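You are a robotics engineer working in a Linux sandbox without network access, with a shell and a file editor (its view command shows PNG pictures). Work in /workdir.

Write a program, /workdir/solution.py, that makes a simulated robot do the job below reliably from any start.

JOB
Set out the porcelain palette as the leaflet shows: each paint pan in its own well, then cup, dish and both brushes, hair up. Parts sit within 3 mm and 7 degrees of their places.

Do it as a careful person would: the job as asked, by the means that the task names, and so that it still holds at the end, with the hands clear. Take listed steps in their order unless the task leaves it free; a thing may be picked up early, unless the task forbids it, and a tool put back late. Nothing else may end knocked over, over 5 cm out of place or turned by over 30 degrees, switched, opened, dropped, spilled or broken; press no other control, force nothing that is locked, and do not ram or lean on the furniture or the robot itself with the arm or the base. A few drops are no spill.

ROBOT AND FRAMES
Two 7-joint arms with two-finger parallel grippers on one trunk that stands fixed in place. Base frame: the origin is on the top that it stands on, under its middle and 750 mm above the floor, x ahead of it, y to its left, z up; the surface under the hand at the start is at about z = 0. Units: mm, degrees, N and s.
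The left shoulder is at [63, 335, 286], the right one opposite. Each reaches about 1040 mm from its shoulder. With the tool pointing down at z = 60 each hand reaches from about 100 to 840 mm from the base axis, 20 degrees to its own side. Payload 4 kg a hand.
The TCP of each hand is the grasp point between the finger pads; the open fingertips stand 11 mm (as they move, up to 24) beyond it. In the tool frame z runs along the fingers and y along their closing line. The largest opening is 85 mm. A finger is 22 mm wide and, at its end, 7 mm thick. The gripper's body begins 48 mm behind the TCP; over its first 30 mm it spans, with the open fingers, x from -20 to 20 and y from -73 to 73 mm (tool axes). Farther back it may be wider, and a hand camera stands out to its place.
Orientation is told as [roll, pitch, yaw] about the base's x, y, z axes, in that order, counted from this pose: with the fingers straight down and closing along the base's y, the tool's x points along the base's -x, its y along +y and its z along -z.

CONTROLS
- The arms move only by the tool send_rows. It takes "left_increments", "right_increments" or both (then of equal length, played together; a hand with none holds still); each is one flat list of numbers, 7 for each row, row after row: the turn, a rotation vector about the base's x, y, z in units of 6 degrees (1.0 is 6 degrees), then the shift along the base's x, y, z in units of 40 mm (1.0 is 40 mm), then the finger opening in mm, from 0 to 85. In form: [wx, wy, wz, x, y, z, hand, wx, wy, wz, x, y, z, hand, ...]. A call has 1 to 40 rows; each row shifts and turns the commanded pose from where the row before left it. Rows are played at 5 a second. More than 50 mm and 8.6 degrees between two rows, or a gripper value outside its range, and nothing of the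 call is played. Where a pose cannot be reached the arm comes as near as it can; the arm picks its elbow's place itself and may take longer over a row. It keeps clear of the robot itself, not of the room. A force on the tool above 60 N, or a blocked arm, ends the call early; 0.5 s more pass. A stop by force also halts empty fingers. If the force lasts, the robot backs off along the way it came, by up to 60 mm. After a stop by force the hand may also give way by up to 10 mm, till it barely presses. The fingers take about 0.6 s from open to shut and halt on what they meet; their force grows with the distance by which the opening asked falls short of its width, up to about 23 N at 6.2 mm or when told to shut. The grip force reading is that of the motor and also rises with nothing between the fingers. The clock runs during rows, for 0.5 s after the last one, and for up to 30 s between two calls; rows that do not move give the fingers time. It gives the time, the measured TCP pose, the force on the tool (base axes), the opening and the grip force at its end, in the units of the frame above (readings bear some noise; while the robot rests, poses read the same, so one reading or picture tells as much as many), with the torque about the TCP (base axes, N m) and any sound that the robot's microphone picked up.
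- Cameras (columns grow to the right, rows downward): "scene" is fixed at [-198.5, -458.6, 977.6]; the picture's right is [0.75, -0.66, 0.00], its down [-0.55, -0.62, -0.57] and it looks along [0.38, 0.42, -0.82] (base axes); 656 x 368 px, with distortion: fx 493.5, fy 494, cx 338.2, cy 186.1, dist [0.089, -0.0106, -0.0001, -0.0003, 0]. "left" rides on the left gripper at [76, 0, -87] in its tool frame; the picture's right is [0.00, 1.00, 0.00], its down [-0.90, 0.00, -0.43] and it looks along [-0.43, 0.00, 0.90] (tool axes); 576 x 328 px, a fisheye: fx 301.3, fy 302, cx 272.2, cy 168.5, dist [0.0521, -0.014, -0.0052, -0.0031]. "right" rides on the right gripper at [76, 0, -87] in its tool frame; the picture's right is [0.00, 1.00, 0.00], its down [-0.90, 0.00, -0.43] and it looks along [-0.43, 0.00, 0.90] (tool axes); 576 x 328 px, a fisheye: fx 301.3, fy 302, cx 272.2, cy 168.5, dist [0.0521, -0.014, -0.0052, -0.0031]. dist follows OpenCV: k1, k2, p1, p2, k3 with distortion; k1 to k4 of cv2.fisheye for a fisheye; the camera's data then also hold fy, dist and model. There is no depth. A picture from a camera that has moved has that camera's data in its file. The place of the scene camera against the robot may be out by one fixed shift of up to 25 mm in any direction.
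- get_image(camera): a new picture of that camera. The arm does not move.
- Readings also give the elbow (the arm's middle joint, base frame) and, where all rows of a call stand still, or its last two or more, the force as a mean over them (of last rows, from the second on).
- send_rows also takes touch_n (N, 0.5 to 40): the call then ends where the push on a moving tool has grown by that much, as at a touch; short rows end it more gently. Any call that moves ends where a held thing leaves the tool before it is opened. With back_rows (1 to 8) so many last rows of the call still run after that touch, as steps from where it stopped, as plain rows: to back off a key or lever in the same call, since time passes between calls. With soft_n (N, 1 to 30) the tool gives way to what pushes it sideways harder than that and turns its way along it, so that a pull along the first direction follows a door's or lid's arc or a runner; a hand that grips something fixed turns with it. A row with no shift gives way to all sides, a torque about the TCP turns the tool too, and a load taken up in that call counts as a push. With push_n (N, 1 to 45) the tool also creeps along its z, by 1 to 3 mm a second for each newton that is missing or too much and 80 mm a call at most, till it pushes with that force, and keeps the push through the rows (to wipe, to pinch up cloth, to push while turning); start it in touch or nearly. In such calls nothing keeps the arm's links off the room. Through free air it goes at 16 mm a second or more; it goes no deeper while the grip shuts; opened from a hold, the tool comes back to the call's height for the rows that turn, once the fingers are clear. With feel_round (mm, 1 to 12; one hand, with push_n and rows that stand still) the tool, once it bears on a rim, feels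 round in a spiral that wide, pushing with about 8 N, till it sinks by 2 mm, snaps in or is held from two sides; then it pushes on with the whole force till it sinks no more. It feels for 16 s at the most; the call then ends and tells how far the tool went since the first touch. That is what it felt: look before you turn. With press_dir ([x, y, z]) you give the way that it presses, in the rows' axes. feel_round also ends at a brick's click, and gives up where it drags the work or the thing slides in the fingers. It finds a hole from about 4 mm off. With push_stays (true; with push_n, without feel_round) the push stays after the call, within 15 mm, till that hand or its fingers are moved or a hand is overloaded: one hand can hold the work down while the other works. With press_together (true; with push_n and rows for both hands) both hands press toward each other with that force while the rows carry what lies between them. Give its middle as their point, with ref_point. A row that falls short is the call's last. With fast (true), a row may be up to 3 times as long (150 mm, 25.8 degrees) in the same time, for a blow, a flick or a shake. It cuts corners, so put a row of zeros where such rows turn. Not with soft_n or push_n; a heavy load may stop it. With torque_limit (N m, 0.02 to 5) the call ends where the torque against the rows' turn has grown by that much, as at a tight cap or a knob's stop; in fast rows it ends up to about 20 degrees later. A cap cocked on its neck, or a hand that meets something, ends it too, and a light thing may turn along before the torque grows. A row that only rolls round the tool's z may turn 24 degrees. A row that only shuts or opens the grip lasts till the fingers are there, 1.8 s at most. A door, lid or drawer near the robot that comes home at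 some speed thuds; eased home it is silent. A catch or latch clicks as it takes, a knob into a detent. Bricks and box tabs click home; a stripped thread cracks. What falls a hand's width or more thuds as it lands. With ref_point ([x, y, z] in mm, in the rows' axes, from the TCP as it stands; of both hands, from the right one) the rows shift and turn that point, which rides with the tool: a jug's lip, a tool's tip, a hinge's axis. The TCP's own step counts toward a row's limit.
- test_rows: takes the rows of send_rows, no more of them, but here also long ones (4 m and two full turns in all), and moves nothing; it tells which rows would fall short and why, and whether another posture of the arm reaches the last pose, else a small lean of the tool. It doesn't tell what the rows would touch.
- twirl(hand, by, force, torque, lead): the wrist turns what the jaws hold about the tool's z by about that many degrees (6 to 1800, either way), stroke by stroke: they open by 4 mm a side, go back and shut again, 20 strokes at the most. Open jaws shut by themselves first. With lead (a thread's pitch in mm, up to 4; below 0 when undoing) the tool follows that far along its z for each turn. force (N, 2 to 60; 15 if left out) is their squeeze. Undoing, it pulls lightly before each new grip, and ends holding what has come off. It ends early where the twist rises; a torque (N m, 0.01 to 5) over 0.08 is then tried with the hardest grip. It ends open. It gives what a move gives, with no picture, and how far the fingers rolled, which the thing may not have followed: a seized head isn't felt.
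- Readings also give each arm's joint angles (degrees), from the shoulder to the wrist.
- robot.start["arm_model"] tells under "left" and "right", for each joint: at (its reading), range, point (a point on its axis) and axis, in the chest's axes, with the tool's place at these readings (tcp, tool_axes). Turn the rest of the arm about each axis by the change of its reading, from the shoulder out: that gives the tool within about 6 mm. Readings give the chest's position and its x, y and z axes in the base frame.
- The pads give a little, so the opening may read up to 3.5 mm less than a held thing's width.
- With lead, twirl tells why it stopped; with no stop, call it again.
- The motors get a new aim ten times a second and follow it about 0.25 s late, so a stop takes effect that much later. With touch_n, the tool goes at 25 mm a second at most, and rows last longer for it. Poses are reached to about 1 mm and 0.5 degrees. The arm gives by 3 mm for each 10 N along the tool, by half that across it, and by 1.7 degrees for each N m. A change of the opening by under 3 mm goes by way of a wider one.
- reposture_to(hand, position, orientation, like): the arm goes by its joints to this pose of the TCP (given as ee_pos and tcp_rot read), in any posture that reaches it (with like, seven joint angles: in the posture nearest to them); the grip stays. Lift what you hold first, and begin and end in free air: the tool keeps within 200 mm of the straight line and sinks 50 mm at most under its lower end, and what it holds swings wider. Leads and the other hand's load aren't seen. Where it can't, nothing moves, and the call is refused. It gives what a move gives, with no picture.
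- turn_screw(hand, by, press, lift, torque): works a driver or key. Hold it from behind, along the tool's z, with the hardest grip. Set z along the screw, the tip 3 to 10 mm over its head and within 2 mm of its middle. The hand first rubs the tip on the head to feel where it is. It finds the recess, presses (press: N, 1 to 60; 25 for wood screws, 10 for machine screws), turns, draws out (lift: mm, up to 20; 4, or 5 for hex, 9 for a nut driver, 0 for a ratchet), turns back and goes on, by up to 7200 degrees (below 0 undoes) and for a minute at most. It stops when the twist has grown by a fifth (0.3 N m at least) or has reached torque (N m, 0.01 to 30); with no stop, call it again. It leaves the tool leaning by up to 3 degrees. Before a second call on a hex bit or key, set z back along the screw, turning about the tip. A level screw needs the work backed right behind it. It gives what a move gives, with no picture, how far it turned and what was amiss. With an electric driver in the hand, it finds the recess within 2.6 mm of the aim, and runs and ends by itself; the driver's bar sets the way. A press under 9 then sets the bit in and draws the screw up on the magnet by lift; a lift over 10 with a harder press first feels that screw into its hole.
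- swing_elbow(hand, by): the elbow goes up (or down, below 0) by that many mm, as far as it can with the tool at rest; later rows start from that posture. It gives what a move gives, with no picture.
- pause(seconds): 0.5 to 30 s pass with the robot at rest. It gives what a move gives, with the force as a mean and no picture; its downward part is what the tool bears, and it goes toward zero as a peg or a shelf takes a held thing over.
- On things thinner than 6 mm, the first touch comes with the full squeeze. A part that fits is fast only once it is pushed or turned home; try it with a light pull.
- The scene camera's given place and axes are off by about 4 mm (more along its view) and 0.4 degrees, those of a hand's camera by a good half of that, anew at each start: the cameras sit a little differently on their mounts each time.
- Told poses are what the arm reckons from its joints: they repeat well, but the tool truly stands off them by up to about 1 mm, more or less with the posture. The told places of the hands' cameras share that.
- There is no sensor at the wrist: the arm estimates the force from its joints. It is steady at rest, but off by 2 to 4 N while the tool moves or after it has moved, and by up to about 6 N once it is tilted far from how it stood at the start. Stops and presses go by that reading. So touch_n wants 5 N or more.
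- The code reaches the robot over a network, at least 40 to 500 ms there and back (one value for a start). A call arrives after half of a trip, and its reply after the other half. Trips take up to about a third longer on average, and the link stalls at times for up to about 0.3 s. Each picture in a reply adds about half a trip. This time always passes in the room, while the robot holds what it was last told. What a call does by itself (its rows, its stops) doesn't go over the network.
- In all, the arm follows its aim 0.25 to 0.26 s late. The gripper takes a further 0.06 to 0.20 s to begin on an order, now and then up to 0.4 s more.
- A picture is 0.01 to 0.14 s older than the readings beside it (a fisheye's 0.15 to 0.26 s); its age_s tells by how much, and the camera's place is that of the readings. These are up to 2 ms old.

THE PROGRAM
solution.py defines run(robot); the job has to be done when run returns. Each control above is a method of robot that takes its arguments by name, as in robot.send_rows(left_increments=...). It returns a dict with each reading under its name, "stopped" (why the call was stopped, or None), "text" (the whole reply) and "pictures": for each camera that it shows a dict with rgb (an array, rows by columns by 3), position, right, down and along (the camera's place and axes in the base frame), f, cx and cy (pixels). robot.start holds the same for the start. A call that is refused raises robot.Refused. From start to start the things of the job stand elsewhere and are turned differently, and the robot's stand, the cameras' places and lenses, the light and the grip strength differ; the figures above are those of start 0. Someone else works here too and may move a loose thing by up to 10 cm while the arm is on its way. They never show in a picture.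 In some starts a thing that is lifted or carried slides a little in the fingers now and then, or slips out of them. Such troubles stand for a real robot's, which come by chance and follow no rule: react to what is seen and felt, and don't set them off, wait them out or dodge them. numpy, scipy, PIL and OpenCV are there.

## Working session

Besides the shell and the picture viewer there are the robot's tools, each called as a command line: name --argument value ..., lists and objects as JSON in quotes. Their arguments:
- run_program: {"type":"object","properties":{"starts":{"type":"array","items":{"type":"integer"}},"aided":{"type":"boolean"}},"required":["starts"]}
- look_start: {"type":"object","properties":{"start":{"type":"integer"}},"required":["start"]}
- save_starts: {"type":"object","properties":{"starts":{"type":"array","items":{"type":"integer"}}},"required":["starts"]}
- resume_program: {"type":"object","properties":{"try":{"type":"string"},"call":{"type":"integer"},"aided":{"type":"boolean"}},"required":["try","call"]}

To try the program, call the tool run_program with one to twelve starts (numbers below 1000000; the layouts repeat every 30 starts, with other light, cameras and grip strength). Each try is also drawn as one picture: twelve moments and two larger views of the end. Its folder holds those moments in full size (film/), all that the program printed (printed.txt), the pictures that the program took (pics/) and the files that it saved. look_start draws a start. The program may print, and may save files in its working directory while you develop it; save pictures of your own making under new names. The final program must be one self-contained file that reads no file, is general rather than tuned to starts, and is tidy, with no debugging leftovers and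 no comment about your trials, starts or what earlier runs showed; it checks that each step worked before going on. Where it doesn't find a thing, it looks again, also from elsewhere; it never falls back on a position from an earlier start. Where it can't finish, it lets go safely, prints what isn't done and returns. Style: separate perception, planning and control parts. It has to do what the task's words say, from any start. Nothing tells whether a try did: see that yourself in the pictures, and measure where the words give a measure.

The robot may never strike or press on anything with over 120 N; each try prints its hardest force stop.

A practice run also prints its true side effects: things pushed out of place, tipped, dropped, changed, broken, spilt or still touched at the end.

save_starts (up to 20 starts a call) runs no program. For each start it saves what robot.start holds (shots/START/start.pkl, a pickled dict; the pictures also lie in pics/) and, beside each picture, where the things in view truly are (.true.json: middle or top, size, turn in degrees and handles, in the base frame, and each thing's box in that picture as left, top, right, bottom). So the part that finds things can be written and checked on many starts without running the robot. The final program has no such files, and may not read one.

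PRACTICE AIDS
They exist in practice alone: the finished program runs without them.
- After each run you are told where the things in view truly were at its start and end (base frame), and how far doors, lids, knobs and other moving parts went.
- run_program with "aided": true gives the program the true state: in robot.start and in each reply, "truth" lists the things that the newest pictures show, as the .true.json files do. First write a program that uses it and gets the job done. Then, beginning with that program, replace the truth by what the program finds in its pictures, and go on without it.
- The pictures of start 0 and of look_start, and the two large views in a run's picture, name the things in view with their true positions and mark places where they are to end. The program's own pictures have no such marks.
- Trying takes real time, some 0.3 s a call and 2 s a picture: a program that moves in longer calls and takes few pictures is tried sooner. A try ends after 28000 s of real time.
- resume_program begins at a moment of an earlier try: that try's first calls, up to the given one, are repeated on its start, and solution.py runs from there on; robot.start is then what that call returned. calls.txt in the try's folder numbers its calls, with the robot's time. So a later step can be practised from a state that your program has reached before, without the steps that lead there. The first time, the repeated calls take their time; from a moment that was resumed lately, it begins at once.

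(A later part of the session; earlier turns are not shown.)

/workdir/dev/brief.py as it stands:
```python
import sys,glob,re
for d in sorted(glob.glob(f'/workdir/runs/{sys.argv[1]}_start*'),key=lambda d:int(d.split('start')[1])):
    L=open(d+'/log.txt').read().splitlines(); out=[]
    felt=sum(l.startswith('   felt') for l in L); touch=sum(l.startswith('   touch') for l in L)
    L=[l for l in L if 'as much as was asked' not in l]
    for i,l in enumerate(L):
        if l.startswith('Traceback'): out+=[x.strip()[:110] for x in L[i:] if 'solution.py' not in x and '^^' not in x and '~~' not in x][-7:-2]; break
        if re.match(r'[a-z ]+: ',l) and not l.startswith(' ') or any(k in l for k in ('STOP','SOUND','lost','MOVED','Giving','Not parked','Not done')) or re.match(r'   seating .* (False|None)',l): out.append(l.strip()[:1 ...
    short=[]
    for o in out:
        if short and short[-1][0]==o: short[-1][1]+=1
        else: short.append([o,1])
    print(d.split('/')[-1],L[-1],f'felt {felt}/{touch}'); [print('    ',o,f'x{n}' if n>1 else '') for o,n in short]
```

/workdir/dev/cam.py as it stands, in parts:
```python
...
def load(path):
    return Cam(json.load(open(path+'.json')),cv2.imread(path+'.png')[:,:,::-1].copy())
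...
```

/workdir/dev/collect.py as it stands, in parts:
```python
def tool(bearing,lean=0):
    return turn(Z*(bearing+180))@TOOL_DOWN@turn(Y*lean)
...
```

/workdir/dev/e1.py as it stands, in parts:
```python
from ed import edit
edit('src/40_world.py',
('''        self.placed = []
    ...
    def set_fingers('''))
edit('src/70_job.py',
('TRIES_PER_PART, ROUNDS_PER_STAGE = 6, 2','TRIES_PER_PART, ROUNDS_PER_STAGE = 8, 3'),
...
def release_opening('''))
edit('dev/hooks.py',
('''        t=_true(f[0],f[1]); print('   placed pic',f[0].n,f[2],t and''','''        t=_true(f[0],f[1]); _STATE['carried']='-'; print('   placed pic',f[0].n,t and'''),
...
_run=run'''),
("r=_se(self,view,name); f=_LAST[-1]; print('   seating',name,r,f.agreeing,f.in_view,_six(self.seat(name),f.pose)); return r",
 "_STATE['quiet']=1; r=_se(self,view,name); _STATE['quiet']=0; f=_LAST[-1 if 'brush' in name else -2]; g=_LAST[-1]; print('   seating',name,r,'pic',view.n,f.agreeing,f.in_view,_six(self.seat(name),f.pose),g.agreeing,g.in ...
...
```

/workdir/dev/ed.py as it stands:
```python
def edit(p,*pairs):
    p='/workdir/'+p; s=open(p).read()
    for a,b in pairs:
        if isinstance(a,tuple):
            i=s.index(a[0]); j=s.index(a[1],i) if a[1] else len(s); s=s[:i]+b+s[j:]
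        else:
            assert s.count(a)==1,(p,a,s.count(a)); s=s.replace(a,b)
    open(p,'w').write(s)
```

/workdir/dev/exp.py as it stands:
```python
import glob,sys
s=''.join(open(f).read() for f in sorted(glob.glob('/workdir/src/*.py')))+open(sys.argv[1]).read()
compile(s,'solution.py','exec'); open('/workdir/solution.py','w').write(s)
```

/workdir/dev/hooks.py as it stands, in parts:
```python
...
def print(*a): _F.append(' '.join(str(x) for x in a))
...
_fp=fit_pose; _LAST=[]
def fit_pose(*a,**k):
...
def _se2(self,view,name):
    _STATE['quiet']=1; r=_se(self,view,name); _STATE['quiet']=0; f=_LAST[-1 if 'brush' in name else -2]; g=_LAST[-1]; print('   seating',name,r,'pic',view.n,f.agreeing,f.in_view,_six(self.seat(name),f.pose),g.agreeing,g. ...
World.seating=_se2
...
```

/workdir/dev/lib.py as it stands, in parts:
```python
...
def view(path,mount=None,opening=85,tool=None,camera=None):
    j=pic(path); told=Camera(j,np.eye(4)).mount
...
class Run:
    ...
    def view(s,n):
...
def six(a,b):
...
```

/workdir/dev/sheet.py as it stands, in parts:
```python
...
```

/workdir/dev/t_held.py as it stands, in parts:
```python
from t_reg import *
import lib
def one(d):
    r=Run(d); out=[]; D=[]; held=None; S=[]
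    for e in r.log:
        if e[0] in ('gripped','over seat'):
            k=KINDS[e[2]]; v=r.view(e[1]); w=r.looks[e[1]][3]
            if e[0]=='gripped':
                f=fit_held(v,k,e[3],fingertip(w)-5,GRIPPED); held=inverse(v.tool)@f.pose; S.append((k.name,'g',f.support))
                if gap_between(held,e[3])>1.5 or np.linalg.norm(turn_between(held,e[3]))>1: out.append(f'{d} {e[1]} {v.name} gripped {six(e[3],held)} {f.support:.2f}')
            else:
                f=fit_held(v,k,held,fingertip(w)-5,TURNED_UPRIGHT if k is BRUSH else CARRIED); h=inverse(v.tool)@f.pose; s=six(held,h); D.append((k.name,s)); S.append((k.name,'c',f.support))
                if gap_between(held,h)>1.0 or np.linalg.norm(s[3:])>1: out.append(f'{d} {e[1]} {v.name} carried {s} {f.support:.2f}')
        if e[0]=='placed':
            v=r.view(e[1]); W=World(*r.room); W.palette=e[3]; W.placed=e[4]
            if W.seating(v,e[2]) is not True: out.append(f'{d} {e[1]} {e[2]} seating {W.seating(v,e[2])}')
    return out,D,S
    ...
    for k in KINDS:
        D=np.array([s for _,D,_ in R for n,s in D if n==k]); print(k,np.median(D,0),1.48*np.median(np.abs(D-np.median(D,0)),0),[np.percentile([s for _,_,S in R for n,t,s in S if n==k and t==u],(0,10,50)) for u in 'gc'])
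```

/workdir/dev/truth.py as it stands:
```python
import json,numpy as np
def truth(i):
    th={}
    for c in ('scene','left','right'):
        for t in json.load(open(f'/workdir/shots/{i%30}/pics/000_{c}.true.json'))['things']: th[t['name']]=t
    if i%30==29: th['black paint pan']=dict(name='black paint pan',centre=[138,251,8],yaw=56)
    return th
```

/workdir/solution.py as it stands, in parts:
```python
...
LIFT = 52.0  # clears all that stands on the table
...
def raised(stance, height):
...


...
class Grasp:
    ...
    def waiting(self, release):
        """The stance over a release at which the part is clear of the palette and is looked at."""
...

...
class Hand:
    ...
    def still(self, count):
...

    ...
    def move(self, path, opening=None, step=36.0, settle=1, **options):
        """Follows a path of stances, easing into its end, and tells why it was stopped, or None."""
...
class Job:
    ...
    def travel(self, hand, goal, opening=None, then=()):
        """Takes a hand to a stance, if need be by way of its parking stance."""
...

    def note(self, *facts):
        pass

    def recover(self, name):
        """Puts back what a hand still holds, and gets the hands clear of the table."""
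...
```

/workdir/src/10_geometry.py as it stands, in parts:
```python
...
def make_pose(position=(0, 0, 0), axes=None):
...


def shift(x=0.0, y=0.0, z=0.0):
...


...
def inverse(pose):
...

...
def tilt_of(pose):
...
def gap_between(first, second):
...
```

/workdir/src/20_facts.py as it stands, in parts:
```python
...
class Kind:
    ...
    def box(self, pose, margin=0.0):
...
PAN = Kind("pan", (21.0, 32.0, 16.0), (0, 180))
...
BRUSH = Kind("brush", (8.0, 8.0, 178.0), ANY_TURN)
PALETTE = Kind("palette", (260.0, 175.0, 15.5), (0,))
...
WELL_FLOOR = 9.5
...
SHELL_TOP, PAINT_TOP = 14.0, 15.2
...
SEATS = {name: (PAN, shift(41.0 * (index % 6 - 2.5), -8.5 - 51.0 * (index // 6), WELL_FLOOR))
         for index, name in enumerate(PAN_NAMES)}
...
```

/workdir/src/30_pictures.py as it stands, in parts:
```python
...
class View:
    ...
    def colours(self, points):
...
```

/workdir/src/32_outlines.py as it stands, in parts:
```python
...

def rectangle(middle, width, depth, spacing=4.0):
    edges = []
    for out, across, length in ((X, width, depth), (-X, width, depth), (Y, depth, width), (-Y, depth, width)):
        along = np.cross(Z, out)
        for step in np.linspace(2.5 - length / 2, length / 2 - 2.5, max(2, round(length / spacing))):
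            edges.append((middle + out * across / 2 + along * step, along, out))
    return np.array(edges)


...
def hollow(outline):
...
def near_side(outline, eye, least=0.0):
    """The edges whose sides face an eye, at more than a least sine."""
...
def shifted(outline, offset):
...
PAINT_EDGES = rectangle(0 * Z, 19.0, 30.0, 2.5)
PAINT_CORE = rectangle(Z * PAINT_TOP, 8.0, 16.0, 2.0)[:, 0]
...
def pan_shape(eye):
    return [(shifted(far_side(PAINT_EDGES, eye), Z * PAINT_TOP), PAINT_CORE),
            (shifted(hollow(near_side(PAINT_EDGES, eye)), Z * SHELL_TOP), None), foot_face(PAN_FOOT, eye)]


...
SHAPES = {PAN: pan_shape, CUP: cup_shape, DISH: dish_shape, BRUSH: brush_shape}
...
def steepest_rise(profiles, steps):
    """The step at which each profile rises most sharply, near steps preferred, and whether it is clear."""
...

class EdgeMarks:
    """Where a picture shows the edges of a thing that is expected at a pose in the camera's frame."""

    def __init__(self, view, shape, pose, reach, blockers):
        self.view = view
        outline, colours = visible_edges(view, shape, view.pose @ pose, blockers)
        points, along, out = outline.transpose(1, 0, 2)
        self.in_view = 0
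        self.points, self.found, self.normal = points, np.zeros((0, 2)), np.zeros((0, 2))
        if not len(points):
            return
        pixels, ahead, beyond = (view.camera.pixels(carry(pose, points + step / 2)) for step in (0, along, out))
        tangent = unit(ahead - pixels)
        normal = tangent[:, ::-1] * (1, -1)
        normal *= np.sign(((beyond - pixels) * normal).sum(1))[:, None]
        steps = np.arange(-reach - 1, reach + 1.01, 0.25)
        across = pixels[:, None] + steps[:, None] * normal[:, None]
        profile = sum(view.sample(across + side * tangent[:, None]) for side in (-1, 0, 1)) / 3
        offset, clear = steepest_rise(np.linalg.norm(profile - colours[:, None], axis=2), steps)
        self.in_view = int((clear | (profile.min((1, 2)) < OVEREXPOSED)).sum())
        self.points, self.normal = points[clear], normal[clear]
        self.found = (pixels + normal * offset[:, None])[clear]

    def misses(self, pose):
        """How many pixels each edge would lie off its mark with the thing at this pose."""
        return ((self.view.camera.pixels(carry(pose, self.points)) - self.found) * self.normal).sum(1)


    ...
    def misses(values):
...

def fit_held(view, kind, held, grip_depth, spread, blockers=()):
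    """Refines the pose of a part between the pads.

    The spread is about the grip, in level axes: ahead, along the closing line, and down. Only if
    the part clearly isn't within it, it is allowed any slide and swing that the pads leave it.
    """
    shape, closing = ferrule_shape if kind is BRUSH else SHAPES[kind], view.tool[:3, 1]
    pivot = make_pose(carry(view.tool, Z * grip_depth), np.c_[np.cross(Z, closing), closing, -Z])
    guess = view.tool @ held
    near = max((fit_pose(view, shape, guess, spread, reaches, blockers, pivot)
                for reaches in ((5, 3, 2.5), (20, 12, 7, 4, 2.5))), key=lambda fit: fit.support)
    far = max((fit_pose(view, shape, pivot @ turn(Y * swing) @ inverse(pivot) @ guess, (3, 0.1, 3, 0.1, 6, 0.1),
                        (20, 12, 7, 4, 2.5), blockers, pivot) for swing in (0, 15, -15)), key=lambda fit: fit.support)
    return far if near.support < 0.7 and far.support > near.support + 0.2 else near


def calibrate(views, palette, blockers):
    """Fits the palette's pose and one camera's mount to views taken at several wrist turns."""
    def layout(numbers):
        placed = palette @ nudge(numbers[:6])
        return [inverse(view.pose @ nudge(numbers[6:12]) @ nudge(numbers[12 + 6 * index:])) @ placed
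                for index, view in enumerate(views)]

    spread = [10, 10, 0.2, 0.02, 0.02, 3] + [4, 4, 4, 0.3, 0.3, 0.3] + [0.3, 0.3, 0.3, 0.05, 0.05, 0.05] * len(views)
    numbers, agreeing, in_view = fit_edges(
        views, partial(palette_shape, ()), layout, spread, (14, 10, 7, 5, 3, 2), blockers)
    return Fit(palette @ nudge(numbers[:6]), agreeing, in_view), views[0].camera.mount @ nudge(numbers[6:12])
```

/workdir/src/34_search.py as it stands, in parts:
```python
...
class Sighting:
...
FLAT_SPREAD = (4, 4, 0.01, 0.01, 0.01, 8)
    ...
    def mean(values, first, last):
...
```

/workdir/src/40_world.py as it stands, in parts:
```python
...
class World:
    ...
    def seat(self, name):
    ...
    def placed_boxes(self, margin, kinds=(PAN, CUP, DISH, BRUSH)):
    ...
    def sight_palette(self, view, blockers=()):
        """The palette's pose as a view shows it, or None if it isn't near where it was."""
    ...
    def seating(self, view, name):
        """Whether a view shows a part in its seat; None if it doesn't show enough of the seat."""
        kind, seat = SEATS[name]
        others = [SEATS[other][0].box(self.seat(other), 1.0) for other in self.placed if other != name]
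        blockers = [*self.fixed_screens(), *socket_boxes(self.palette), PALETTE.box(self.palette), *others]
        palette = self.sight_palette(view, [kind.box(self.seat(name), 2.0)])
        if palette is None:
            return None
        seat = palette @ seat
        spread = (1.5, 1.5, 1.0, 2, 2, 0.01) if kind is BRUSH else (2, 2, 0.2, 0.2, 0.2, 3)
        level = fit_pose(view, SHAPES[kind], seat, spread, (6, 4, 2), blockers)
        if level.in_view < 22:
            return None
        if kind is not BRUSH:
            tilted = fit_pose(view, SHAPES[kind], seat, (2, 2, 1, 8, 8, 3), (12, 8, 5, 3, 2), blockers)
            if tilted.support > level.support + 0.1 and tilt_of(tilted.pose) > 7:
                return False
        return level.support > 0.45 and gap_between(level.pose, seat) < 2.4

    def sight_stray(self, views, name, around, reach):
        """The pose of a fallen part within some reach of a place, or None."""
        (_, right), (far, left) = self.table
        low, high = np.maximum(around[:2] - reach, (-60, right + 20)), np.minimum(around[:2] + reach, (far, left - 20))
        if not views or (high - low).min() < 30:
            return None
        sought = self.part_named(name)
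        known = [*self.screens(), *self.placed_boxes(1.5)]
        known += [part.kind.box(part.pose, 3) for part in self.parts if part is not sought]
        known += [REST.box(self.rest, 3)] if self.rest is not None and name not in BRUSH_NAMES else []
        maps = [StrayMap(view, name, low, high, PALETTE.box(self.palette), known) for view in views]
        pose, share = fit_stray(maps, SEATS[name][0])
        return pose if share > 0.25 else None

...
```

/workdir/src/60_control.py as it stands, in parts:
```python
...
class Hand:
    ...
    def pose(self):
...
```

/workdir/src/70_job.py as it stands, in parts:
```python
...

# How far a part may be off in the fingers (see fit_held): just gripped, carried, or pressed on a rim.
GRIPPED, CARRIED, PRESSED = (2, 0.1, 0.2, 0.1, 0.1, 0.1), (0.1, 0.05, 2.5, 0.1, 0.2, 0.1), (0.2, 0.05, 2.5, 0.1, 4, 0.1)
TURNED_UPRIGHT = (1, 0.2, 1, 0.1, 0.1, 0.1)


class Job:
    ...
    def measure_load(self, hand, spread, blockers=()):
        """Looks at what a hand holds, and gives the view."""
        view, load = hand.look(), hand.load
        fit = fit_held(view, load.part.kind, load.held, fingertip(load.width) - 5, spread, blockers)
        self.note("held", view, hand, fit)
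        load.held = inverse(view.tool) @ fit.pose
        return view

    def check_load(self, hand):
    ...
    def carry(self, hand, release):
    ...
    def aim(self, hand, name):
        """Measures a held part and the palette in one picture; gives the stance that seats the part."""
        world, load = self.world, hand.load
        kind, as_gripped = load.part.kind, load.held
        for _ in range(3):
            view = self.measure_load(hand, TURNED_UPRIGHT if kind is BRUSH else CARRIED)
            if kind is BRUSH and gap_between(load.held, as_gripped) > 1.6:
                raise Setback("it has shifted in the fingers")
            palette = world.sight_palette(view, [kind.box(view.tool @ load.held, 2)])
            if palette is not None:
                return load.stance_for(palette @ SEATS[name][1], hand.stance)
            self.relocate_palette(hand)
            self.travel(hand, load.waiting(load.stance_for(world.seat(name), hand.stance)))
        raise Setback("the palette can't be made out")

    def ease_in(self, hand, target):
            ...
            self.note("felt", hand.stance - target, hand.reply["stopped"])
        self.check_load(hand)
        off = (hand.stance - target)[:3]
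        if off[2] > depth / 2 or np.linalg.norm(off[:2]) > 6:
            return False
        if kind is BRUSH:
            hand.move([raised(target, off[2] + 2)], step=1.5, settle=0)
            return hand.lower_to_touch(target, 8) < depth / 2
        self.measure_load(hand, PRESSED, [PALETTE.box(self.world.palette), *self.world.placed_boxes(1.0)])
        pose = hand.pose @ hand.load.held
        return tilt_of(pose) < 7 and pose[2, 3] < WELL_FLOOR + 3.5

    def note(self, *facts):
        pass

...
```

View /workdir/view/a.png

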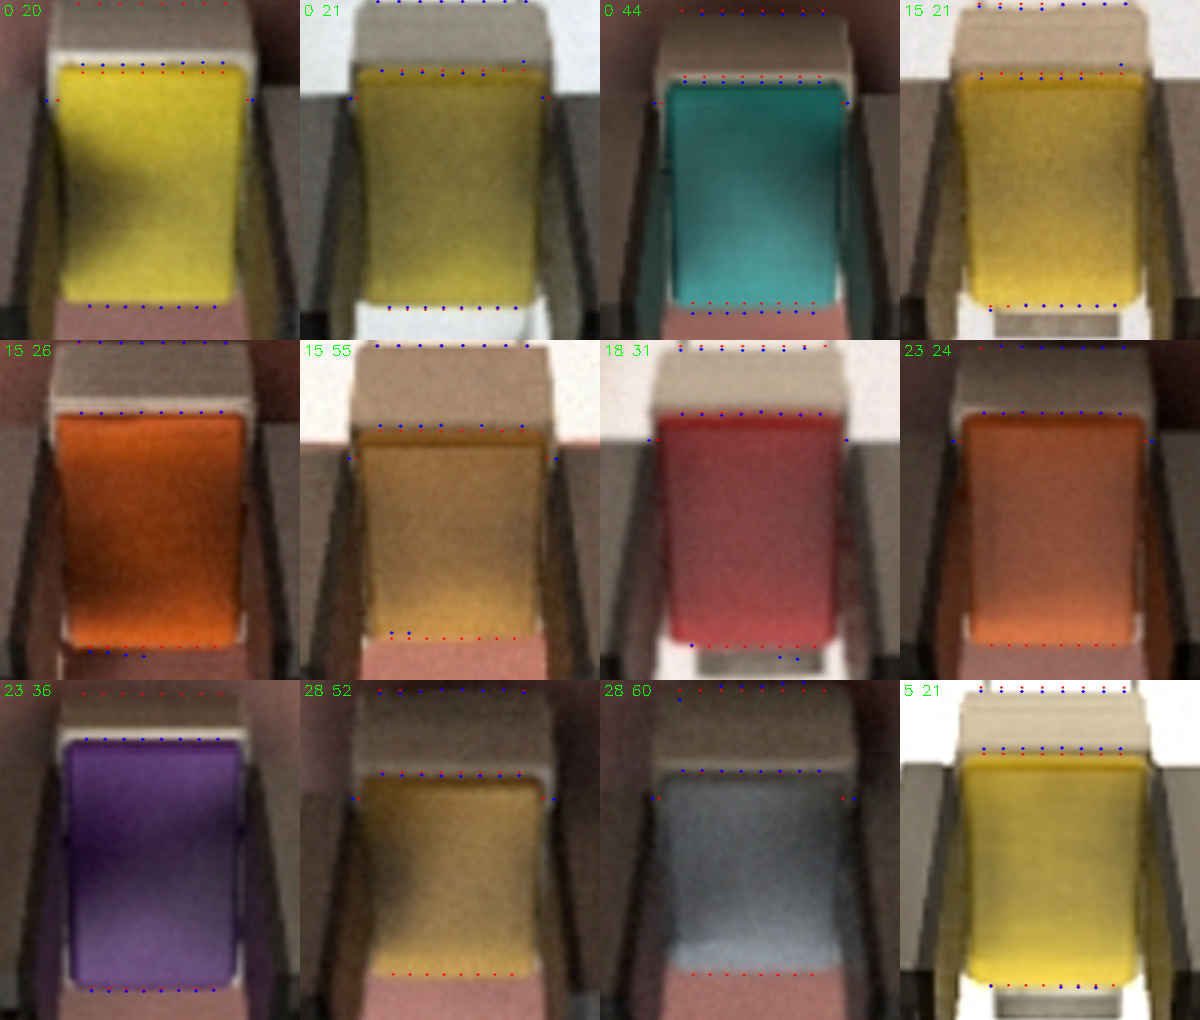

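```bash
cd /workdir/dev && python3 - <<'E'
from ed import edit
edit('src/32_outlines.py',('''        offset, clear = steepest_rise(np.linalg.norm(profile - colours[:, None], axis=2), steps)
''','''        inside = colours if reach > FINE_REACH else profile[:, :4].mean(1)
        offset, clear = steepest_rise(np.linalg.norm(profile - inside[:, None], axis=2), steps)
'''),('''class EdgeMarks:
    """Where a picture shows the edges of a thing that is expected at a pose in the camera's frame."""
''','''class EdgeMarks:
    """Where a picture shows the edges of a thing that is expected at a pose in the camera's frame.

    An edge is where the colour leaves that of its face; in a narrow search, that right beside it.
    """
'''),('''def rectangle(''','''FINE_REACH = 3


def rectangle('''))
E
python3 t_held.py 012
```

```text
012_start0 54 ochre pan seating False
012_start0 64 black pan gripped [0.03 2.26 1.89 0.08 0.01 0.  ] 1.00
012_start0 70 cup gripped [-1.29  0.19 -1.88  0.01 -0.32 -0.  ] 0.66
012_start11 22 yellow pan seating False
012_start11 29 red pan carried [-0.03  0.02 -3.25  0.    0.    0.  ] 0.85
012_start11 32 pink pan gripped [-0.15 -1.12 -0.78 -4.03  0.    0.01] 0.50
012_start11 33 pink pan carried [-0.04  2.08  0.97  3.84  0.   -0.01] 0.88
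012_start11 34 pink pan seating False
012_start11 49 green pan carried [ 0.   -0.02 -1.68  0.1  -0.   -0.  ] 0.96
012_start11 52 ochre pan gripped [-0.03  0.41  0.37  1.52  0.   -0.  ] 0.77
012_start11 73 dish carried [-0.06 -0.11 -4.03  0.01 -0.01  0.01] 0.78
012_start12 42 blue pan seating False
012_start13 22 yellow pan seating False
012_start13 62 grey pan seating False
012_start15 24 orange pan gripped [-0.02 -3.34  2.29 -0.07 -0.   -0.  ] 1.00
012_start15 32 red pan seating False
012_start15 36 pink pan seating False
012_start15 39 purple pan carried [-0.02 -0.02 -2.58  0.08  0.   -0.  ] 0.92
012_start15 55 ochre pan carried [ 0.11  2.21 -2.35  2.15  0.    0.  ] 0.92
012_start15 63 grey pan carried [-0.05 -0.81  0.96  1.2  -0.    0.  ] 0.92
012_start18 34 pink pan gripped [ 0.01 -1.16  0.18  2.7  -0.    0.  ] 0.62
012_start18 35 pink pan carried [ 0.04  5.77  2.02 15.67 -0.    0.01] 1.00
012_start18 44 blue pan seating False
012_start18 55 ochre pan carried [-0.1   0.22  0.15  2.51 -0.   -0.01] 0.96
012_start18 62 grey pan gripped [-0.05 -1.88 -1.15 -4.28 -0.    0.  ] 0.71
012_start18 63 grey pan carried [ 0.05  0.14  0.01  2.78 -0.    0.  ] 1.00
012_start18 70 cup gripped [-1.39 -0.68 -2.21  0.43 -0.73  0.  ] 0.70
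012_start23 21 yellow pan carried [ 0.02  1.71  8.52 20.97 -0.   -0.  ] 0.95
012_start23 36 purple pan gripped [ 0.    2.53 -1.23 10.01 -0.    0.  ] 0.88
012_start23 37 purple pan carried [ 0.07  4.43 -9.67  6.36  0.    0.  ] 1.00
012_start23 73 cup carried [-0.58  0.8  -2.38 -0.33 -0.19  0.  ] 0.72
012_start28 32 pink pan gripped [-0.05 -1.76 -0.03  0.   -0.   -0.  ] 1.00
012_start28 33 pink pan carried [-0.01  0.05 -3.45 -0.   -0.   -0.  ] 1.00
012_start28 54 ochre pan seating False
012_start5 28 red pan gripped [ 0.05 -0.18  0.42 -2.55  0.   -0.01] 0.75
012_start5 68 cup gripped [-0.3  -0.75 -1.74  0.22 -0.14  0.  ] 0.77
012_start5 69 cup carried [-0.2   0.13  1.04 -0.1   0.04 -0.  ] 0.41
012_start8 32 pink pan gripped [-0.04  0.73 -0.52  3.41  0.   -0.01] 0.77
012_start8 33 pink pan carried [ 0.04  5.45  1.88 14.78  0.    0.01] 1.00
012_start8 68 cup gripped [-0.06  0.31 -2.25 -0.29 -0.15 -0.  ] 0.80
pan [ 0.    0.   -0.12  0.02  0.   -0.  ] [0.04 0.02 0.17 0.07 0.   0.  ] [array([0.5 , 0.69, 0.92]), array([0.54, 0.85, 0.96])]
cup [-0.03  0.05  0.03  0.    0.    0.  ] [0.06 0.07 0.22 0.07 0.03 0.  ] [array([0.41, 0.54, 0.6 ]), array([0.41, 0.43, 0.58])]
dish [-0.02  0.01 -0.14  0.   -0.02 -0.  ] [0.03 0.05 0.11 0.01 0.04 0.02] [array([0.64, 0.72, 0.83]), array([0.66, 0.69, 0.77])]
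brush [-0.06 -0.04  0.09 -0.    0.    0.  ] [0.1  0.16 0.19 0.   0.   0.  ] [array([0.  , 0.61, 0.9 ]), array([0.  , 0.36, 0.9 ])]
```

```bash
cd /workdir/dev && python3 - <<'E'
from ed import edit
edit('src/32_outlines.py',(('def fit_held','def calibrate'),'''def fit_held(view, kind, held, grip_depth, spread, blockers=()):
    """Refines the pose of a part between the pads; the spread is about the grip: ahead, across and down."""
    shape, closing = ferrule_shape if kind is BRUSH else SHAPES[kind], view.tool[:3, 1]
    pivot = make_pose(carry(view.tool, Z * grip_depth), np.c_[np.cross(Z, closing), closing, -Z])
    near, far = (fit_pose(view, shape, view.tool @ held, spread, reaches, blockers, pivot)
                 for reaches in ((5, 3, 2.5), (20, 12, 7, 4, 2.5)))
    return far if far.support > near.support + 0.15 else near


'''))
edit('src/40_world.py',(('        level = fit_pose(view, SHAPES[kind], seat','    def sight_stray'),'''        fit = fit_pose(view, SHAPES[kind], seat, spread, (6, 4, 2), blockers)
        if fit.in_view < 22:
            return None
        return fit.support > 0.5 and gap_between(fit.pose, seat) < 2.0

'''))
edit('dev/hooks.py',("f=_LAST[-1 if 'brush' in name else -2]; g=_LAST[-1];","f=_LAST[-1];"),(",g.agreeing,g.in_view,round(tilt_of(g.pose))","" ))
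edit('dev/t_held.py',("            if W.seating(v,e[2]) is not True: out.append(f'{d} {e[1]} {e[2]} seating {W.seating(v,e[2])}')",
"            ok=W.seating(v,e[2]); f=LAST[-1]; s=six(W.seat(e[2]),f.pose); S+=[(SEATS[e[2]][0].name,'s',f.support),(SEATS[e[2]][0].name,'x',-np.linalg.norm(s[:3]))]\n            if ok is not True: out.append(f'{d} {e[1]} {e[2]} seating {ok} {f.support:.2f} {s}')"),
("import lib\n","import lib\nLAST=[]; _fp=lib.fit_pose\ndef fp(*a,**k):\n    LAST.append(_fp(*a,**k)); return LAST[-1]\nlib.fit_pose=fp\n"),("for u in 'gc'","for u in 'gcsx'"))
E
python3 t_held.py 012 | sed 's/array//g'; python3 t_reg.py 010 012 | tail -4; python3 t_brush.py 5
```

```text
012_start0 64 black pan gripped [ 0.02 -2.19  0.1  -0.01  0.    0.  ] 0.62
012_start11 29 red pan carried [-0.03  0.02 -3.25  0.    0.    0.  ] 0.85
012_start11 34 pink pan seating False 0.47 [0.56 0.32 0.06 0.02 0.03 0.07]
012_start11 49 green pan carried [ 0.   -0.02 -1.64  0.1  -0.   -0.  ] 0.96
012_start11 73 dish carried [-0.07 -0.11 -4.04  0.01 -0.02  0.01] 0.76
012_start12 54 ochre pan seating False 0.50 [-0.47  0.13  0.55 -0.03  0.03 -0.42]
012_start15 28 orange pan seating False 0.50 [-0.52  0.68 -0.16 -0.04 -0.03  2.38]
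012_start15 32 red pan seating False 0.75 [ 2.57 -0.68 -0.19 -0.02  0.03  0.  ]
012_start15 39 purple pan carried [-0.02 -0.02 -2.58  0.08  0.   -0.  ] 0.92
012_start23 37 purple pan carried [0.02 0.03 3.4  0.04 0.   0.  ] 0.62
012_start28 32 pink pan gripped [-0.05 -1.76 -0.03  0.   -0.   -0.  ] 1.00
012_start28 33 pink pan carried [-0.01  0.05 -3.45 -0.   -0.   -0.  ] 1.00
012_start8 62 grey pan seating False 0.50 [-0.38  0.41 -0.27 -0.06  0.08 -1.63]
pan [ 0.    0.   -0.12  0.01  0.   -0.  ] [0.04 0.02 0.17 0.06 0.   0.  ] [([0.21, 0.66, 0.92]), ([0.5 , 0.81, 0.96]), ([0.47, 0.62, 0.82]), ([-2.66, -1.11, -0.59])]
cup [-0.03  0.02  0.02  0.04  0.02  0.  ] [0.06 0.05 0.18 0.05 0.03 0.  ] [([0.36, 0.44, 0.56]), ([0.41, 0.47, 0.56]), ([0.52, 0.55, 0.67]), ([-1.61, -1.07, -0.79])]
dish [-0.02  0.01 -0.14  0.   -0.02 -0.  ] [0.03 0.05 0.12 0.01 0.05 0.02] [([0.62, 0.72, 0.83]), ([0.65, 0.69, 0.77]), ([0.6 , 0.71, 0.79]), ([-1.41, -0.93, -0.57])]
brush [-0.07 -0.04  0.1  -0.    0.    0.  ] [0.11 0.16 0.18 0.   0.   0.  ] [([0.  , 0.61, 0.9 ]), ([0.  , 0.27, 0.9 ]), ([0.54, 0.62, 0.88]), ([-1.67, -1.26, -0.77])]
012_start8 8 COLOUR yellow pan as orange pan 0.00 d 596
012_start8 10 COLOUR grey pan as pink pan 0.00 d 651
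012_start8 22 COLOUR orange pan as ochre pan 0.25 d 289
expected, missed, ghosts, colour [606   4  18  61]
expected, missed, ghosts [75  0  0] err [ 0.06  0.18 -0.01] [1.05 0.68 0.94] [3.14 1.63 3.28]
```

```bash
cd /workdir/dev && cat > t_x.py <<'E'
from t_reg import *
import lib
def groups(v,pose,bl):
    eye=carry(inverse(pose),v.eye); out={}
    for gi,face in enumerate(pan_shape(eye)):
        for nm,sel in (('side',lambda e:abs(e[:,2,0])>.5),('end',lambda e:abs(e[:,2,1])>.5)):
            ed=face[0][sel(face[0])]; core=face[1]
            if len(ed)<3: continue
            m=EdgeMarks(v,lambda e:[(ed,core)],inverse(v.pose)@pose,3,bl)
            if len(m.points)>=3: out[('far','near','foot')[gi]+' '+nm]=-m.misses(inverse(v.pose)@pose)
    return out
def one(d):
    r=Run(d); R=[]
    for e in r.log:
        if e[0]=='placed' and 'pan' in e[2]:
            v=r.view(e[1]); W=World(*r.room); W.palette=e[3]; W.placed=e[4]
            p=W.sight_palette(v,[PAN.box(W.seat(e[2]),2)])@SEATS[e[2]][1]
            f=fit_pose(v,pan_shape,p,(2,2,.2,.2,.2,3),(6,4,2),[PALETTE.box(W.palette)])
            R+=[('placed '+k,x) for k,x in groups(v,f.pose,[PALETTE.box(W.palette)]).items()]
        if e[0]=='pick' and e[2]=='pan':
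            v=r.view(e[1]); f=fit_pose(v,pan_shape,e[3],FLAT_SPREAD,(4,3,2)); R+=[('hover '+k,x) for k,x in groups(v,f.pose,[]).items()]
        if e[0]=='gripped' and e[2]=='pan':
            v=r.view(e[1]); f=fit_held(v,PAN,e[3],19,GRIPPED); R+=[('grip '+k,x) for k,x in groups(v,f.pose,[]).items()]
    return R
ds=[d.split('/')[-1] for d in sorted(glob.glob(f'/workdir/runs/012*'))]
with Pool(2) as p: R=sum(p.map(one,ds,1),[])
for k in sorted({k for k,_ in R}):
    x=np.concatenate([x for kk,x in R if kk==k]); print(k,len(x),np.percentile(x,(10,30,50,70,90)))
E
python3 t_x.py
```

```text
grip far end 1060 [-0.28 -0.08  0.04  0.19  0.47]
grip far side 132 [-0.32 -0.17 -0.04  0.09  0.57]
grip foot end 858 [-0.07  0.11  0.29  0.46  0.73]
grip foot side 110 [-0.23  0.    0.14  0.35  0.6 ]
grip near end 1103 [-2.44  0.13  0.34  0.49  0.76]
grip near side 132 [-2.81  0.03  0.28  0.76  0.91]
hover far end 1241 [-0.35 -0.1  -0.01  0.09  0.37]
hover far side 3277 [-0.45 -0.13  0.02  0.22  1.5 ]
hover foot end 662 [-0.3  -0.08  0.03  0.16  0.51]
hover foot side 81 [-1.06 -0.15 -0.01  0.1   0.43]
hover near end 1080 [-2.52 -2.18 -1.93 -1.38  1.06]
hover near side 159 [-2.59 -2.12 -1.78 -1.42  0.33]
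placed far end 1219 [-0.59 -0.24 -0.07  0.03  0.21]
placed far side 3196 [-0.29 -0.01  0.14  0.35  1.03]
placed near end 1033 [-2.17 -1.54 -0.18  0.33  1.1 ]
placed near side 108 [-2.35 -2.13 -1.26  0.35  0.67]
```

```bash
cd /workdir/dev && python3 - <<'E'
from ed import edit
edit('src/32_outlines.py',('''        inside = colours if reach > FINE_REACH else profile[:, :4].mean(1)
''','''        local = (colours < 255).any(1, keepdims=True) & (reach <= FINE_REACH)
        inside = np.where(local, profile[:, :4].mean(1), colours)
'''))
E
echo white; python3 t_x.py | grep -v side
python3 - <<'E'
from ed import edit
edit('src/32_outlines.py',('(shifted(hollow(near_side(PAINT_EDGES, eye)), Z * SHELL_TOP), None)','(shifted(near_side(PAINT_EDGES, eye), Z * SHELL_TOP), PAINT_CORE)'))
E
echo paint;  python3 t_x.py
```

```text
white
grip far end 1060 [-0.19  0.01  0.15  0.33  0.64]
grip foot end 861 [-0.21 -0.    0.15  0.29  0.51]
grip near end 1104 [-0.25 -0.09  0.01  0.11  0.3 ]
hover far end 1242 [-0.49 -0.15 -0.02  0.11  0.44]
hover foot end 659 [-0.27 -0.05  0.05  0.15  0.35]
hover near end 1077 [-0.17 -0.05  0.03  0.11  0.25]
placed far end 1220 [-0.79 -0.36 -0.19 -0.01  0.16]
placed near end 1056 [-0.12  0.02  0.12  0.2   0.32]
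paint
grip far end 1059 [-0.15  0.05  0.21  0.41  0.77]
grip far side 132 [-0.29 -0.08  0.04  0.28  0.84]
grip foot end 860 [-0.27 -0.05  0.07  0.21  0.41]
grip foot side 112 [-0.4  -0.2   0.07  0.21  0.47]
grip near end 1102 [-0.22  0.01  0.11  0.24  0.45]
grip near side 132 [-0.34 -0.13  0.07  0.3   0.55]
hover far end 1232 [-0.46 -0.11  0.    0.11  0.39]
hover far side 3260 [-0.48 -0.13  0.02  0.21  1.5 ]
hover foot end 685 [-0.42 -0.14 -0.02  0.1   0.39]
hover foot side 83 [-0.37 -0.13  0.04  0.14  0.5 ]
hover near end 1086 [-2.28 -1.75 -0.07  0.16  1.53]
hover near side 180 [-2.06 -1.4  -0.09  0.1   0.58]
placed far end 1136 [-2.51 -1.71 -0.35 -0.05  0.16]
placed far side 3198 [-0.3  -0.02  0.15  0.36  1.08]
placed near end 1056 [-0.48 -0.07  0.01  0.1   0.37]
placed near side 108 [-0.39 -0.02  0.11  0.2   0.27]
```

```bash
cd /workdir/dev && python3 - <<'E'
from ed import edit
edit('src/32_outlines.py',('(shifted(near_side(PAINT_EDGES, eye), Z * SHELL_TOP), PAINT_CORE)','(shifted(hollow(near_side(PAINT_EDGES, eye)), Z * SHELL_TOP), None)'),
("An edge is where the colour leaves that of its face; in a narrow search, that right beside it.","An edge is where the colour leaves that of its face. Coloured faces are shaded unevenly, so\n    in a narrow search their colour is taken right beside the edge."),
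(('    near, far = (fit_pose(view, shape, view.tool @ held','def calibrate'),'''    fits = [fit_pose(view, shape, shift(z=-slide) @ view.tool @ held, spread, (6, 4, 2.5), blockers, pivot)
            for slide in ((0, 3.5, 7) if spread[2] > 1 else (0,))]
    best = max(fits, key=lambda fit: fit.support)
    return best if best.support > fits[0].support + 0.15 else fits[0]


'''))
edit('src/70_job.py',('''GRIPPED, CARRIED, PRESSED = (2, 0.1, 0.2, 0.1, 0.1, 0.1), (0.1, 0.05, 2.5, 0.1, 0.2, 0.1), (0.2, 0.05, 2.5, 0.1, 4, 0.1)
TURNED_UPRIGHT = (1, 0.2, 1, 0.1, 0.1, 0.1)
''','''GRIPPED, CARRIED = (2, 0.1, 0.2, 0.1, 0.1, 0.1), (0.1, 0.05, 2.5, 0.1, 0.2, 0.1)
TURNED_UPRIGHT = (1, 0.2, 1.5, 0.1, 0.1, 0.1)
'''),('(see fit_held): just gripped, carried, or pressed on a rim.','(see fit_held) when it has been gripped, carried or turned.'),
('''        """Looks at what a hand holds, and gives the view."""''','''        """Looks at what a hand holds; gives the view and how well the part's edges agree with its pose."""'''),
('''        load.held = inverse(view.tool) @ fit.pose
        return view
''','''        load.held = inverse(view.tool) @ fit.pose
        return view, fit.support
'''),
('view = self.measure_load(hand, TURNED','view, _ = self.measure_load(hand, TURNED'),
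(('        self.measure_load(hand, PRESSED','    def note('),'''        _, support = self.measure_load(hand, CARRIED, [PALETTE.box(self.world.palette), *self.world.placed_boxes(1.0)])
        return support > (0.6 if kind is PAN else 0.3) and (hand.pose @ hand.load.held)[2, 3] < WELL_FLOOR + 3.5

'''))
E
python3 t_held.py 012 | sed 's/array//g'; python3 t_reg.py 010 012 | grep -v COLOUR | tail -24
```

```text
012_start11 29 red pan carried [-0.03  0.02 -3.26 -0.    0.    0.  ] 0.85
012_start11 49 green pan carried [ 0.   -0.02 -1.67  0.11 -0.   -0.  ] 0.96
012_start11 73 dish carried [-0.07 -0.11 -4.02  0.01 -0.02  0.01] 0.78
012_start15 32 red pan seating False 0.78 [ 2.57 -0.78 -0.19 -0.03  0.03  0.08]
012_start15 39 purple pan carried [-0.02 -0.03 -2.41  0.09  0.   -0.  ] 0.96
012_start23 73 cup carried [-0.01 -0.1  -1.   -0.27 -0.14  0.  ] 0.51
012_start28 32 pink pan gripped [-0.05 -1.57  0.07 -0.01 -0.   -0.  ] 1.00
012_start28 33 pink pan carried [-0.01  0.02 -3.09  0.    0.   -0.  ] 1.00
012_start28 83 black brush carried [-0.39  0.    1.25  0.    0.01 -0.  ] 0.90
pan [-0.    0.01 -0.03  0.    0.   -0.  ] [0.04 0.02 0.16 0.06 0.   0.  ] [([0.5 , 0.69, 0.92]), ([0.38, 0.77, 0.96]), ([0.65, 0.75, 0.93]), ([-2.7 , -0.89, -0.54])]
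cup [-0.03  0.01 -0.07 -0.01  0.01  0.  ] [0.05 0.06 0.17 0.09 0.03 0.  ] [([0.4 , 0.44, 0.52]), ([0.41, 0.43, 0.57]), ([0.52, 0.55, 0.67]), ([-1.61, -1.07, -0.76])]
dish [-0.02  0.01 -0.15  0.   -0.02 -0.  ] [0.03 0.05 0.12 0.01 0.05 0.02] [([0.64, 0.72, 0.82]), ([0.66, 0.69, 0.76]), ([0.6 , 0.72, 0.79]), ([-1.39, -0.9 , -0.6 ])]
brush [ 0.01 -0.04  0.05  0.    0.   -0.  ] [0.16 0.16 0.16 0.   0.   0.  ] [([0. , 0.6, 0.9]), ([0.  , 0.36, 0.9 ]), ([0.54, 0.6 , 0.88]), ([-1.72, -1.2 , -0.74])]
010_start0 12 GHOST pan [ 366. -237.] d 286
010_start0 37 MISS pink pan 321 slant 22
010_start10 15 GHOST pan [183. 256.] d 341
010_start11 14 GHOST pan [463. 281.] d 364
010_start3 11 GHOST pan [ 205. -107.] d 365
010_start8 17 GHOST pan [225.  58.] d 267
010_start8 22 GHOST pan [183. 139.] d 304
010_start8 59 MISS black pan 244 slant 41
012_start12 13 GHOST pan [374. 135.] d 265
012_start13 17 GHOST pan [ 203. -375.] d 264
012_start18 24 GHOST pan [123. 252.] d 124
012_start18 33 GHOST pan [264. 180.] d 305
012_start18 44 GHOST pan [184.  49.] d 283
012_start2 11 GHOST pan [235. 171.] d 351
012_start2 23 GHOST pan [346. 275.] d 280
012_start2 31 MISS grey pan 224 slant 36
012_start23 11 GHOST pan [253. 135.] d 347
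012_start28 3 GHOST pan [116.  67.] d 607
012_start28 4 GHOST cup [392. 436.] d 573
012_start28 14 GHOST pan [288. 438.] d 337
012_start28 17 GHOST pan [201. 161.] d 258
012_start28 69 MISS dish 287 slant 44
expected, missed, ghosts, colour [606   4  18  59]
```

```bash
cd /workdir/dev && cat > drops.py <<'E'

# ---- dev: injected drops
import random as _rnd
_P,_PT,_PB=0.3,0.12,0.5
_carry=Job.carry; _dropped=set()
def _carry2(self,hand,release):
    name=_STATE['name']; u=_rnd.random(); p=_P if 'pan' in name else _PB
    if name in _dropped or u>p+_PT: return _carry(self,hand,release)
    _dropped.add(name); tumble=u>p and 'pan' in name
    hand.move([raised(hand.stance,LIFT)],step=15.0,settle=0)
    send=hand.send
    def send2(rows,**o):
        del hand.send
        k=min(int(len(rows)*_rnd.uniform(0,1)**0.6*(0.5 if tumble else 1)),len(rows)-1,30); w=hand.width+16
        if tumble:
            s=send(rows[:k]+hand.still(1)); st=hand.stance+(0,0,10,0,0); st[4]+=_rnd.uniform(45,70); st[4]=min(st[4],65); hand.move([st],step=20.0); rows=hand.still(5); k=0
        rows=[list(r) for r in (rows+hand.still(5))[:k+5]]
        for r in rows[k:k+2]: r[6]=w
        s=send(rows+hand.still(3)); print('   INJECT',name,'tumble' if tumble else '',hand.stance,hand.width); return s
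    hand.send=send2
    try: self.travel(hand,hand.load.waiting(release),then=[release])
    finally: hand.__dict__.pop('send',None)
Job.carry=_carry2
E
cat > build.py <<'E'
import glob,sys,re
s=''.join(open(f).read() for f in sorted(glob.glob('/workdir/src/*.py')))
if '--dev' in sys.argv: s+=open('/workdir/dev/hooks.py').read()
else:
    s=s.replace('    def note(self, *facts):\n        pass\n\n','')
    s=re.sub(r'(?m)^ +self\.note\(.*\n','',s)
if '--drops' in sys.argv: s+=open('/workdir/dev/drops.py').read()
compile(s,'solution.py','exec'); open('/workdir/solution.py','w').write(s); print(len(s.splitlines()),'lines')
E
sed -i "s/('STOP','SOUND','lost','MOVED','Giving','Not parked','Not done')/('STOP','SOUND','MOVED','Giving','Not parked','Not done','INJECT','stray pics')/" brief.py
cd .. && python3 dev/build.py --dev --drops
```

```text
2313 lines
```

run_program --starts '[36,45,41,33]' --aided true

```text
start 36: the program ran to its end; ended at 3896 s after 2152 calls; force stops 0; side effects: none; picture: runs/013_start36/film.png
truly, at the start (base frame, mm): porcelain palette middle [292.0, 150.0, 23.0], turned -79.0 degrees; yellow paint pan middle [119.0, 26.0, 8.0], turned 112.0 degrees; orange paint pan middle [441.0, 261.0, 8.0], turned 156.0 degrees; red paint pan middle [391.0, -118.0, 8.0], turned -60.0 degrees; pink paint pan middle [446.0, 109.0, 8.0], turned -39.0 degrees; blue paint pan middle [307.0, -352.0, 8.0], turned -81.0 degrees; teal paint pan middle [438.0, 511.0, 8.0], turned -37.0 degrees; green paint pan middle [432.0, -41.0, 8.0], turned 36.0 degrees; ochre paint pan middle [407.0, -202.0, 8.0], turned 154.0 degrees; brown paint pan middle [216.0, -98.0, 8.0], turned 48.0 degrees; grey paint pan middle [260.0, 386.0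, 8.0], turned -78.0 degrees; black paint pan middle [265.0, 453.0, 8.0], turned -52.0 degrees; water cup middle [344.0, 380.0, 25.0], turned 33.0 degrees; mixing dish middle [317.0, 553.0, 10.0], turned 179.0 degrees; red mop brush middle [280.0, -221.0, 20.0], turned -63.0 degrees; black quill brush middle [258.0, -176.0, 20.0], turned -63.0 degrees
truly, at the end (base frame, mm): porcelain palette middle [292.0, 150.0, 23.0], turned -79.0 degrees; yellow paint pan middle [264.0, 249.0, 17.0], turned 101.0 degrees; orange paint pan middle [272.0, 209.0, 17.0], turned 101.0 degrees; red paint pan middle [280.0, 169.0, 17.0], turned -79.0 degrees; pink paint pan middle [287.0, 128.0, 17.0], turned -79.0 degrees; purple paint pan middle [93.0, 421.0, 16.0], turned -23.0 degrees; blue paint pan middle [303.0, 48.0, 17.0], turned -79.0 degrees; teal paint pan middle [490.0, 558.0, 8.0], turned -56.0 degrees; green paint pan middle [222.0, 199.0, 17.0], turned 101.0 degrees; ochre paint pan middle [230.0, 159.0, 17.0], turned 101.0 degrees; brown paint pan middle [238.0, 119.0, 17.0], turned 101.0 degrees; grey paint pan middle [245.0, 78.0, 17.0], turned -79.0 degrees; black paint pan middle [253.0, 38.0, 17.0], turned -79.0 degrees; water cup middle [325.0, 250.0, 35.0], turned 39.0 degrees; mixing dish middle [345.0, 207.0, 39.0], turned 123.0 degrees; red mop brush middle [353.0, 105.0, 105.0], turned -104.0 degrees

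start 45: the program ran to its end; ended at 3608 s after 2158 calls; force stops 0; side effects: none; picture: runs/013_start45/film.png
truly, at the start (base frame, mm): porcelain palette middle [320.0, 110.0, 23.0], turned -90.0 degrees; yellow paint pan middle [314.0, -66.0, 8.0], turned 152.0 degrees; orange paint pan middle [137.0, 431.0, 8.0], turned -17.0 degrees; red paint pan middle [173.0, -20.0, 8.0], turned -35.0 degrees; pink paint pan middle [399.0, 282.0, 8.0], turned -172.0 degrees; purple paint pan middle [140.0, 521.0, 8.0], turned 151.0 degrees; blue paint pan middle [390.0, -55.0, 8.0], turned -171.0 degrees; teal paint pan middle [179.0, 261.0, 8.0], turned 56.0 degrees; green paint pan middle [196.0, -195.0, 8.0], turned 174.0 degrees; ochre paint pan middle [122.0, 21.0, 8.0], turned 152.0 degrees; brown paint pan middle [187.0, 160.0, 8.0], turned -169.0 degrees; grey paint pan middle [284.0, 468.0, 8.0], turned -142.0 degrees; black paint pan middle [450.0, 219.0, 8.0], turned -105.0 degrees; water cup middle [229.0, 368.0, 25.0], turned -74.0 degrees; mixing dish middle [361.0, 360.0, 10.0], turned -115.0 degrees; red mop brush middle [369.0, -307.0, 20.0], turned -101.0 degrees
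truly, at the end (base frame, mm): porcelain palette middle [319.0, 110.0, 23.0], turned -90.0 degrees; yellow paint pan middle [310.0, 212.0, 17.0], turned 90.0 degrees; orange paint pan middle [133.0, 339.0, 8.0], turned -12.0 degrees; red paint pan middle [310.0, 130.0, 17.0], turned -90.0 degrees; pink paint pan middle [311.0, 89.0, 17.0], turned -90.0 degrees; purple paint pan middle [311.0, 48.0, 17.0], turned 90.0 degrees; blue paint pan middle [311.0, 7.0, 17.0], turned -90.0 degrees; teal paint pan middle [260.0, 212.0, 17.0], turned 90.0 degrees; green paint pan middle [260.0, 171.0, 17.0], turned -90.0 degrees; ochre paint pan middle [260.0, 130.0, 17.0], turned 90.0 degrees; brown paint pan middle [260.0, 89.0, 17.0], turned 90.0 degrees; grey paint pan middle [260.0, 48.0, 17.0], turned -90.0 degrees; black paint pan middle [260.0, 7.0, 17.0], turned 91.0 degrees; water cup middle [371.0, 202.0, 35.0], turned -74.0 degrees; mixing dish middle [361.0, 360.0, 10.0], turned -115.0 degrees; red mop brush middle [372.0, 56.0, 105.0], turned -120.0 degrees

start 41: the program ran to its end; ended at 1731 s after 1008 calls; force stops 0; side effects: none; picture: runs/013_start41/film.png
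truly, at the start (base frame, mm): porcelain palette middle [319.0, 38.0, 23.0], turned 174.0 degrees; yellow paint pan middle [327.0, -195.0, 8.0], turned 96.0 degrees; orange paint pan middle [375.0, 213.0, 8.0], turned -92.0 degrees; red paint pan middle [117.0, -137.0, 8.0], turned 126.0 degrees; pink paint pan middle [216.0, 308.0, 8.0], turned -88.0 degrees; purple paint pan middle [572.0, 349.0, 8.0], turned 144.0 degrees; blue paint pan middle [275.0, -150.0, 8.0], turned 24.0 degrees; teal paint pan middle [393.0, 286.0, 8.0], turned 77.0 degrees; green paint pan middle [203.0, -110.0, 8.0], turned -63.0 degrees; ochre paint pan middle [532.0, -170.0, 8.0], turned 7.0 degrees; brown paint pan middle [458.0, -194.0, 8.0], turned 158.0 degrees; grey paint pan middle [301.0, 359.0, 8.0], turned 6.0 degrees; black paint pan middle [480.0, 292.0, 8.0], turned -150.0 degrees; water cup middle [407.0, 498.0, 25.0], turned 82.0 degrees; mixing dish middle [157.0, 206.0, 10.0], turned 124.0 degrees; red mop brush middle [419.0, -334.0, 20.0], turned -99.0 degrees
truly, at the end (base frame, mm): porcelain palette middle [319.0, 38.0, 23.0], turned 174.0 degrees; yellow paint pan middle [421.0, 36.0, 17.0], turned -5.0 degrees; orange paint pan middle [381.0, 40.0, 17.0], turned -5.0 degrees; red paint pan middle [340.0, 44.0, 17.0], turned -6.0 degrees; pink paint pan middle [299.0, 49.0, 17.0], turned -6.0 degrees; purple paint pan middle [258.0, 52.0, 17.0], turned -6.0 degrees; blue paint pan middle [218.0, 57.0, 17.0], turned -6.0 degrees; teal paint pan middle [426.0, 87.0, 17.0], turned -6.0 degrees; green paint pan middle [386.0, 91.0, 17.0], turned -5.0 degrees; ochre paint pan middle [345.0, 95.0, 17.0], turned -5.0 degrees; brown paint pan middle [304.0,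 99.0, 17.0], turned 174.0 degrees; grey paint pan middle [263.0, 103.0, 17.0], turned -6.0 degrees; black paint pan middle [222.0, 107.0, 17.0], turned 174.0 degrees; water cup middle [405.0, -23.0, 35.0], turned 55.0 degrees; mixing dish middle [332.0, -15.0, 20.0], turned 84.0 degrees; red mop brush middle [260.0, -6.0, 105.0], turned 150.0 degrees

start 33: the program ran to its end; ended at 4526 s after 2453 calls; force stops 7, the hardest at 64 N; side effects: none; picture: runs/013_start33/film.png
truly, at the start (base frame, mm): porcelain palette middle [388.0, 62.0, 23.0], turned -91.0 degrees; yellow paint pan middle [264.0, -421.0, 8.0], turned -7.0 degrees; orange paint pan middle [223.0, 62.0, 8.0], turned 54.0 degrees; red paint pan middle [302.0, -147.0, 8.0], turned 118.0 degrees; pink paint pan middle [252.0, 164.0, 8.0], turned -9.0 degrees; purple paint pan middle [138.0, 327.0, 8.0], turned -95.0 degrees; blue paint pan middle [384.0, -198.0, 8.0], turned 154.0 degrees; teal paint pan middle [227.0, -22.0, 8.0], turned -50.0 degrees; green paint pan middle [456.0, -293.0, 8.0], turned 105.0 degrees; ochre paint pan middle [464.0, -125.0, 8.0], turned 108.0 degrees; brown paint pan middle [182.0, -113.0, 8.0], turned -173.0 degrees; grey paint pan middle [412.0, 320.0, 8.0], turned -68.0 degrees; black paint pan middle [546.0, 248.0, 8.0], turned 31.0 degrees; water cup middle [450.0, 384.0, 25.0], turned -71.0 degrees; mixing dish middle [187.0, 217.0, 10.0], turned -108.0 degrees; red mop brush middle [262.0, -311.0, 20.0], turned -95.0 degrees
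truly, at the end (base frame, mm): porcelain palette middle [366.0, 138.0, 23.0], turned -92.0 degrees; yellow paint pan middle [360.0, 242.0, 17.0], turned -92.0 degrees; orange paint pan middle [359.0, 201.0, 17.0], turned -92.0 degrees; red paint pan middle [357.0, 159.0, 17.0], turned 89.0 degrees; pink paint pan middle [356.0, 118.0, 17.0], turned -93.0 degrees; purple paint pan middle [355.0, 78.0, 17.0], turned -92.0 degrees; blue paint pan middle [354.0, 37.0, 17.0], turned 88.0 degrees; teal paint pan middle [310.0, 243.0, 17.0], turned -92.0 degrees; green paint pan middle [288.0, 119.0, 24.0], turned 122.0 degrees; ochre paint pan middle [307.0, 161.0, 17.0], turned -92.0 degrees; brown paint pan middle [207.0, -88.0, 8.0], turned -168.0 degrees; grey paint pan middle [342.0, 178.0, 28.0], turned -89.0 degrees; black paint pan middle [303.0, 38.0, 17.0], turned 88.0 degrees; water cup middle [420.0, 229.0, 35.0], turned -83.0 degrees; mixing dish middle [418.0, 155.0, 20.0], turned -92.0 degrees; red mop brush middle [416.0, 84.0, 105.0], turned -164.0 degrees
```

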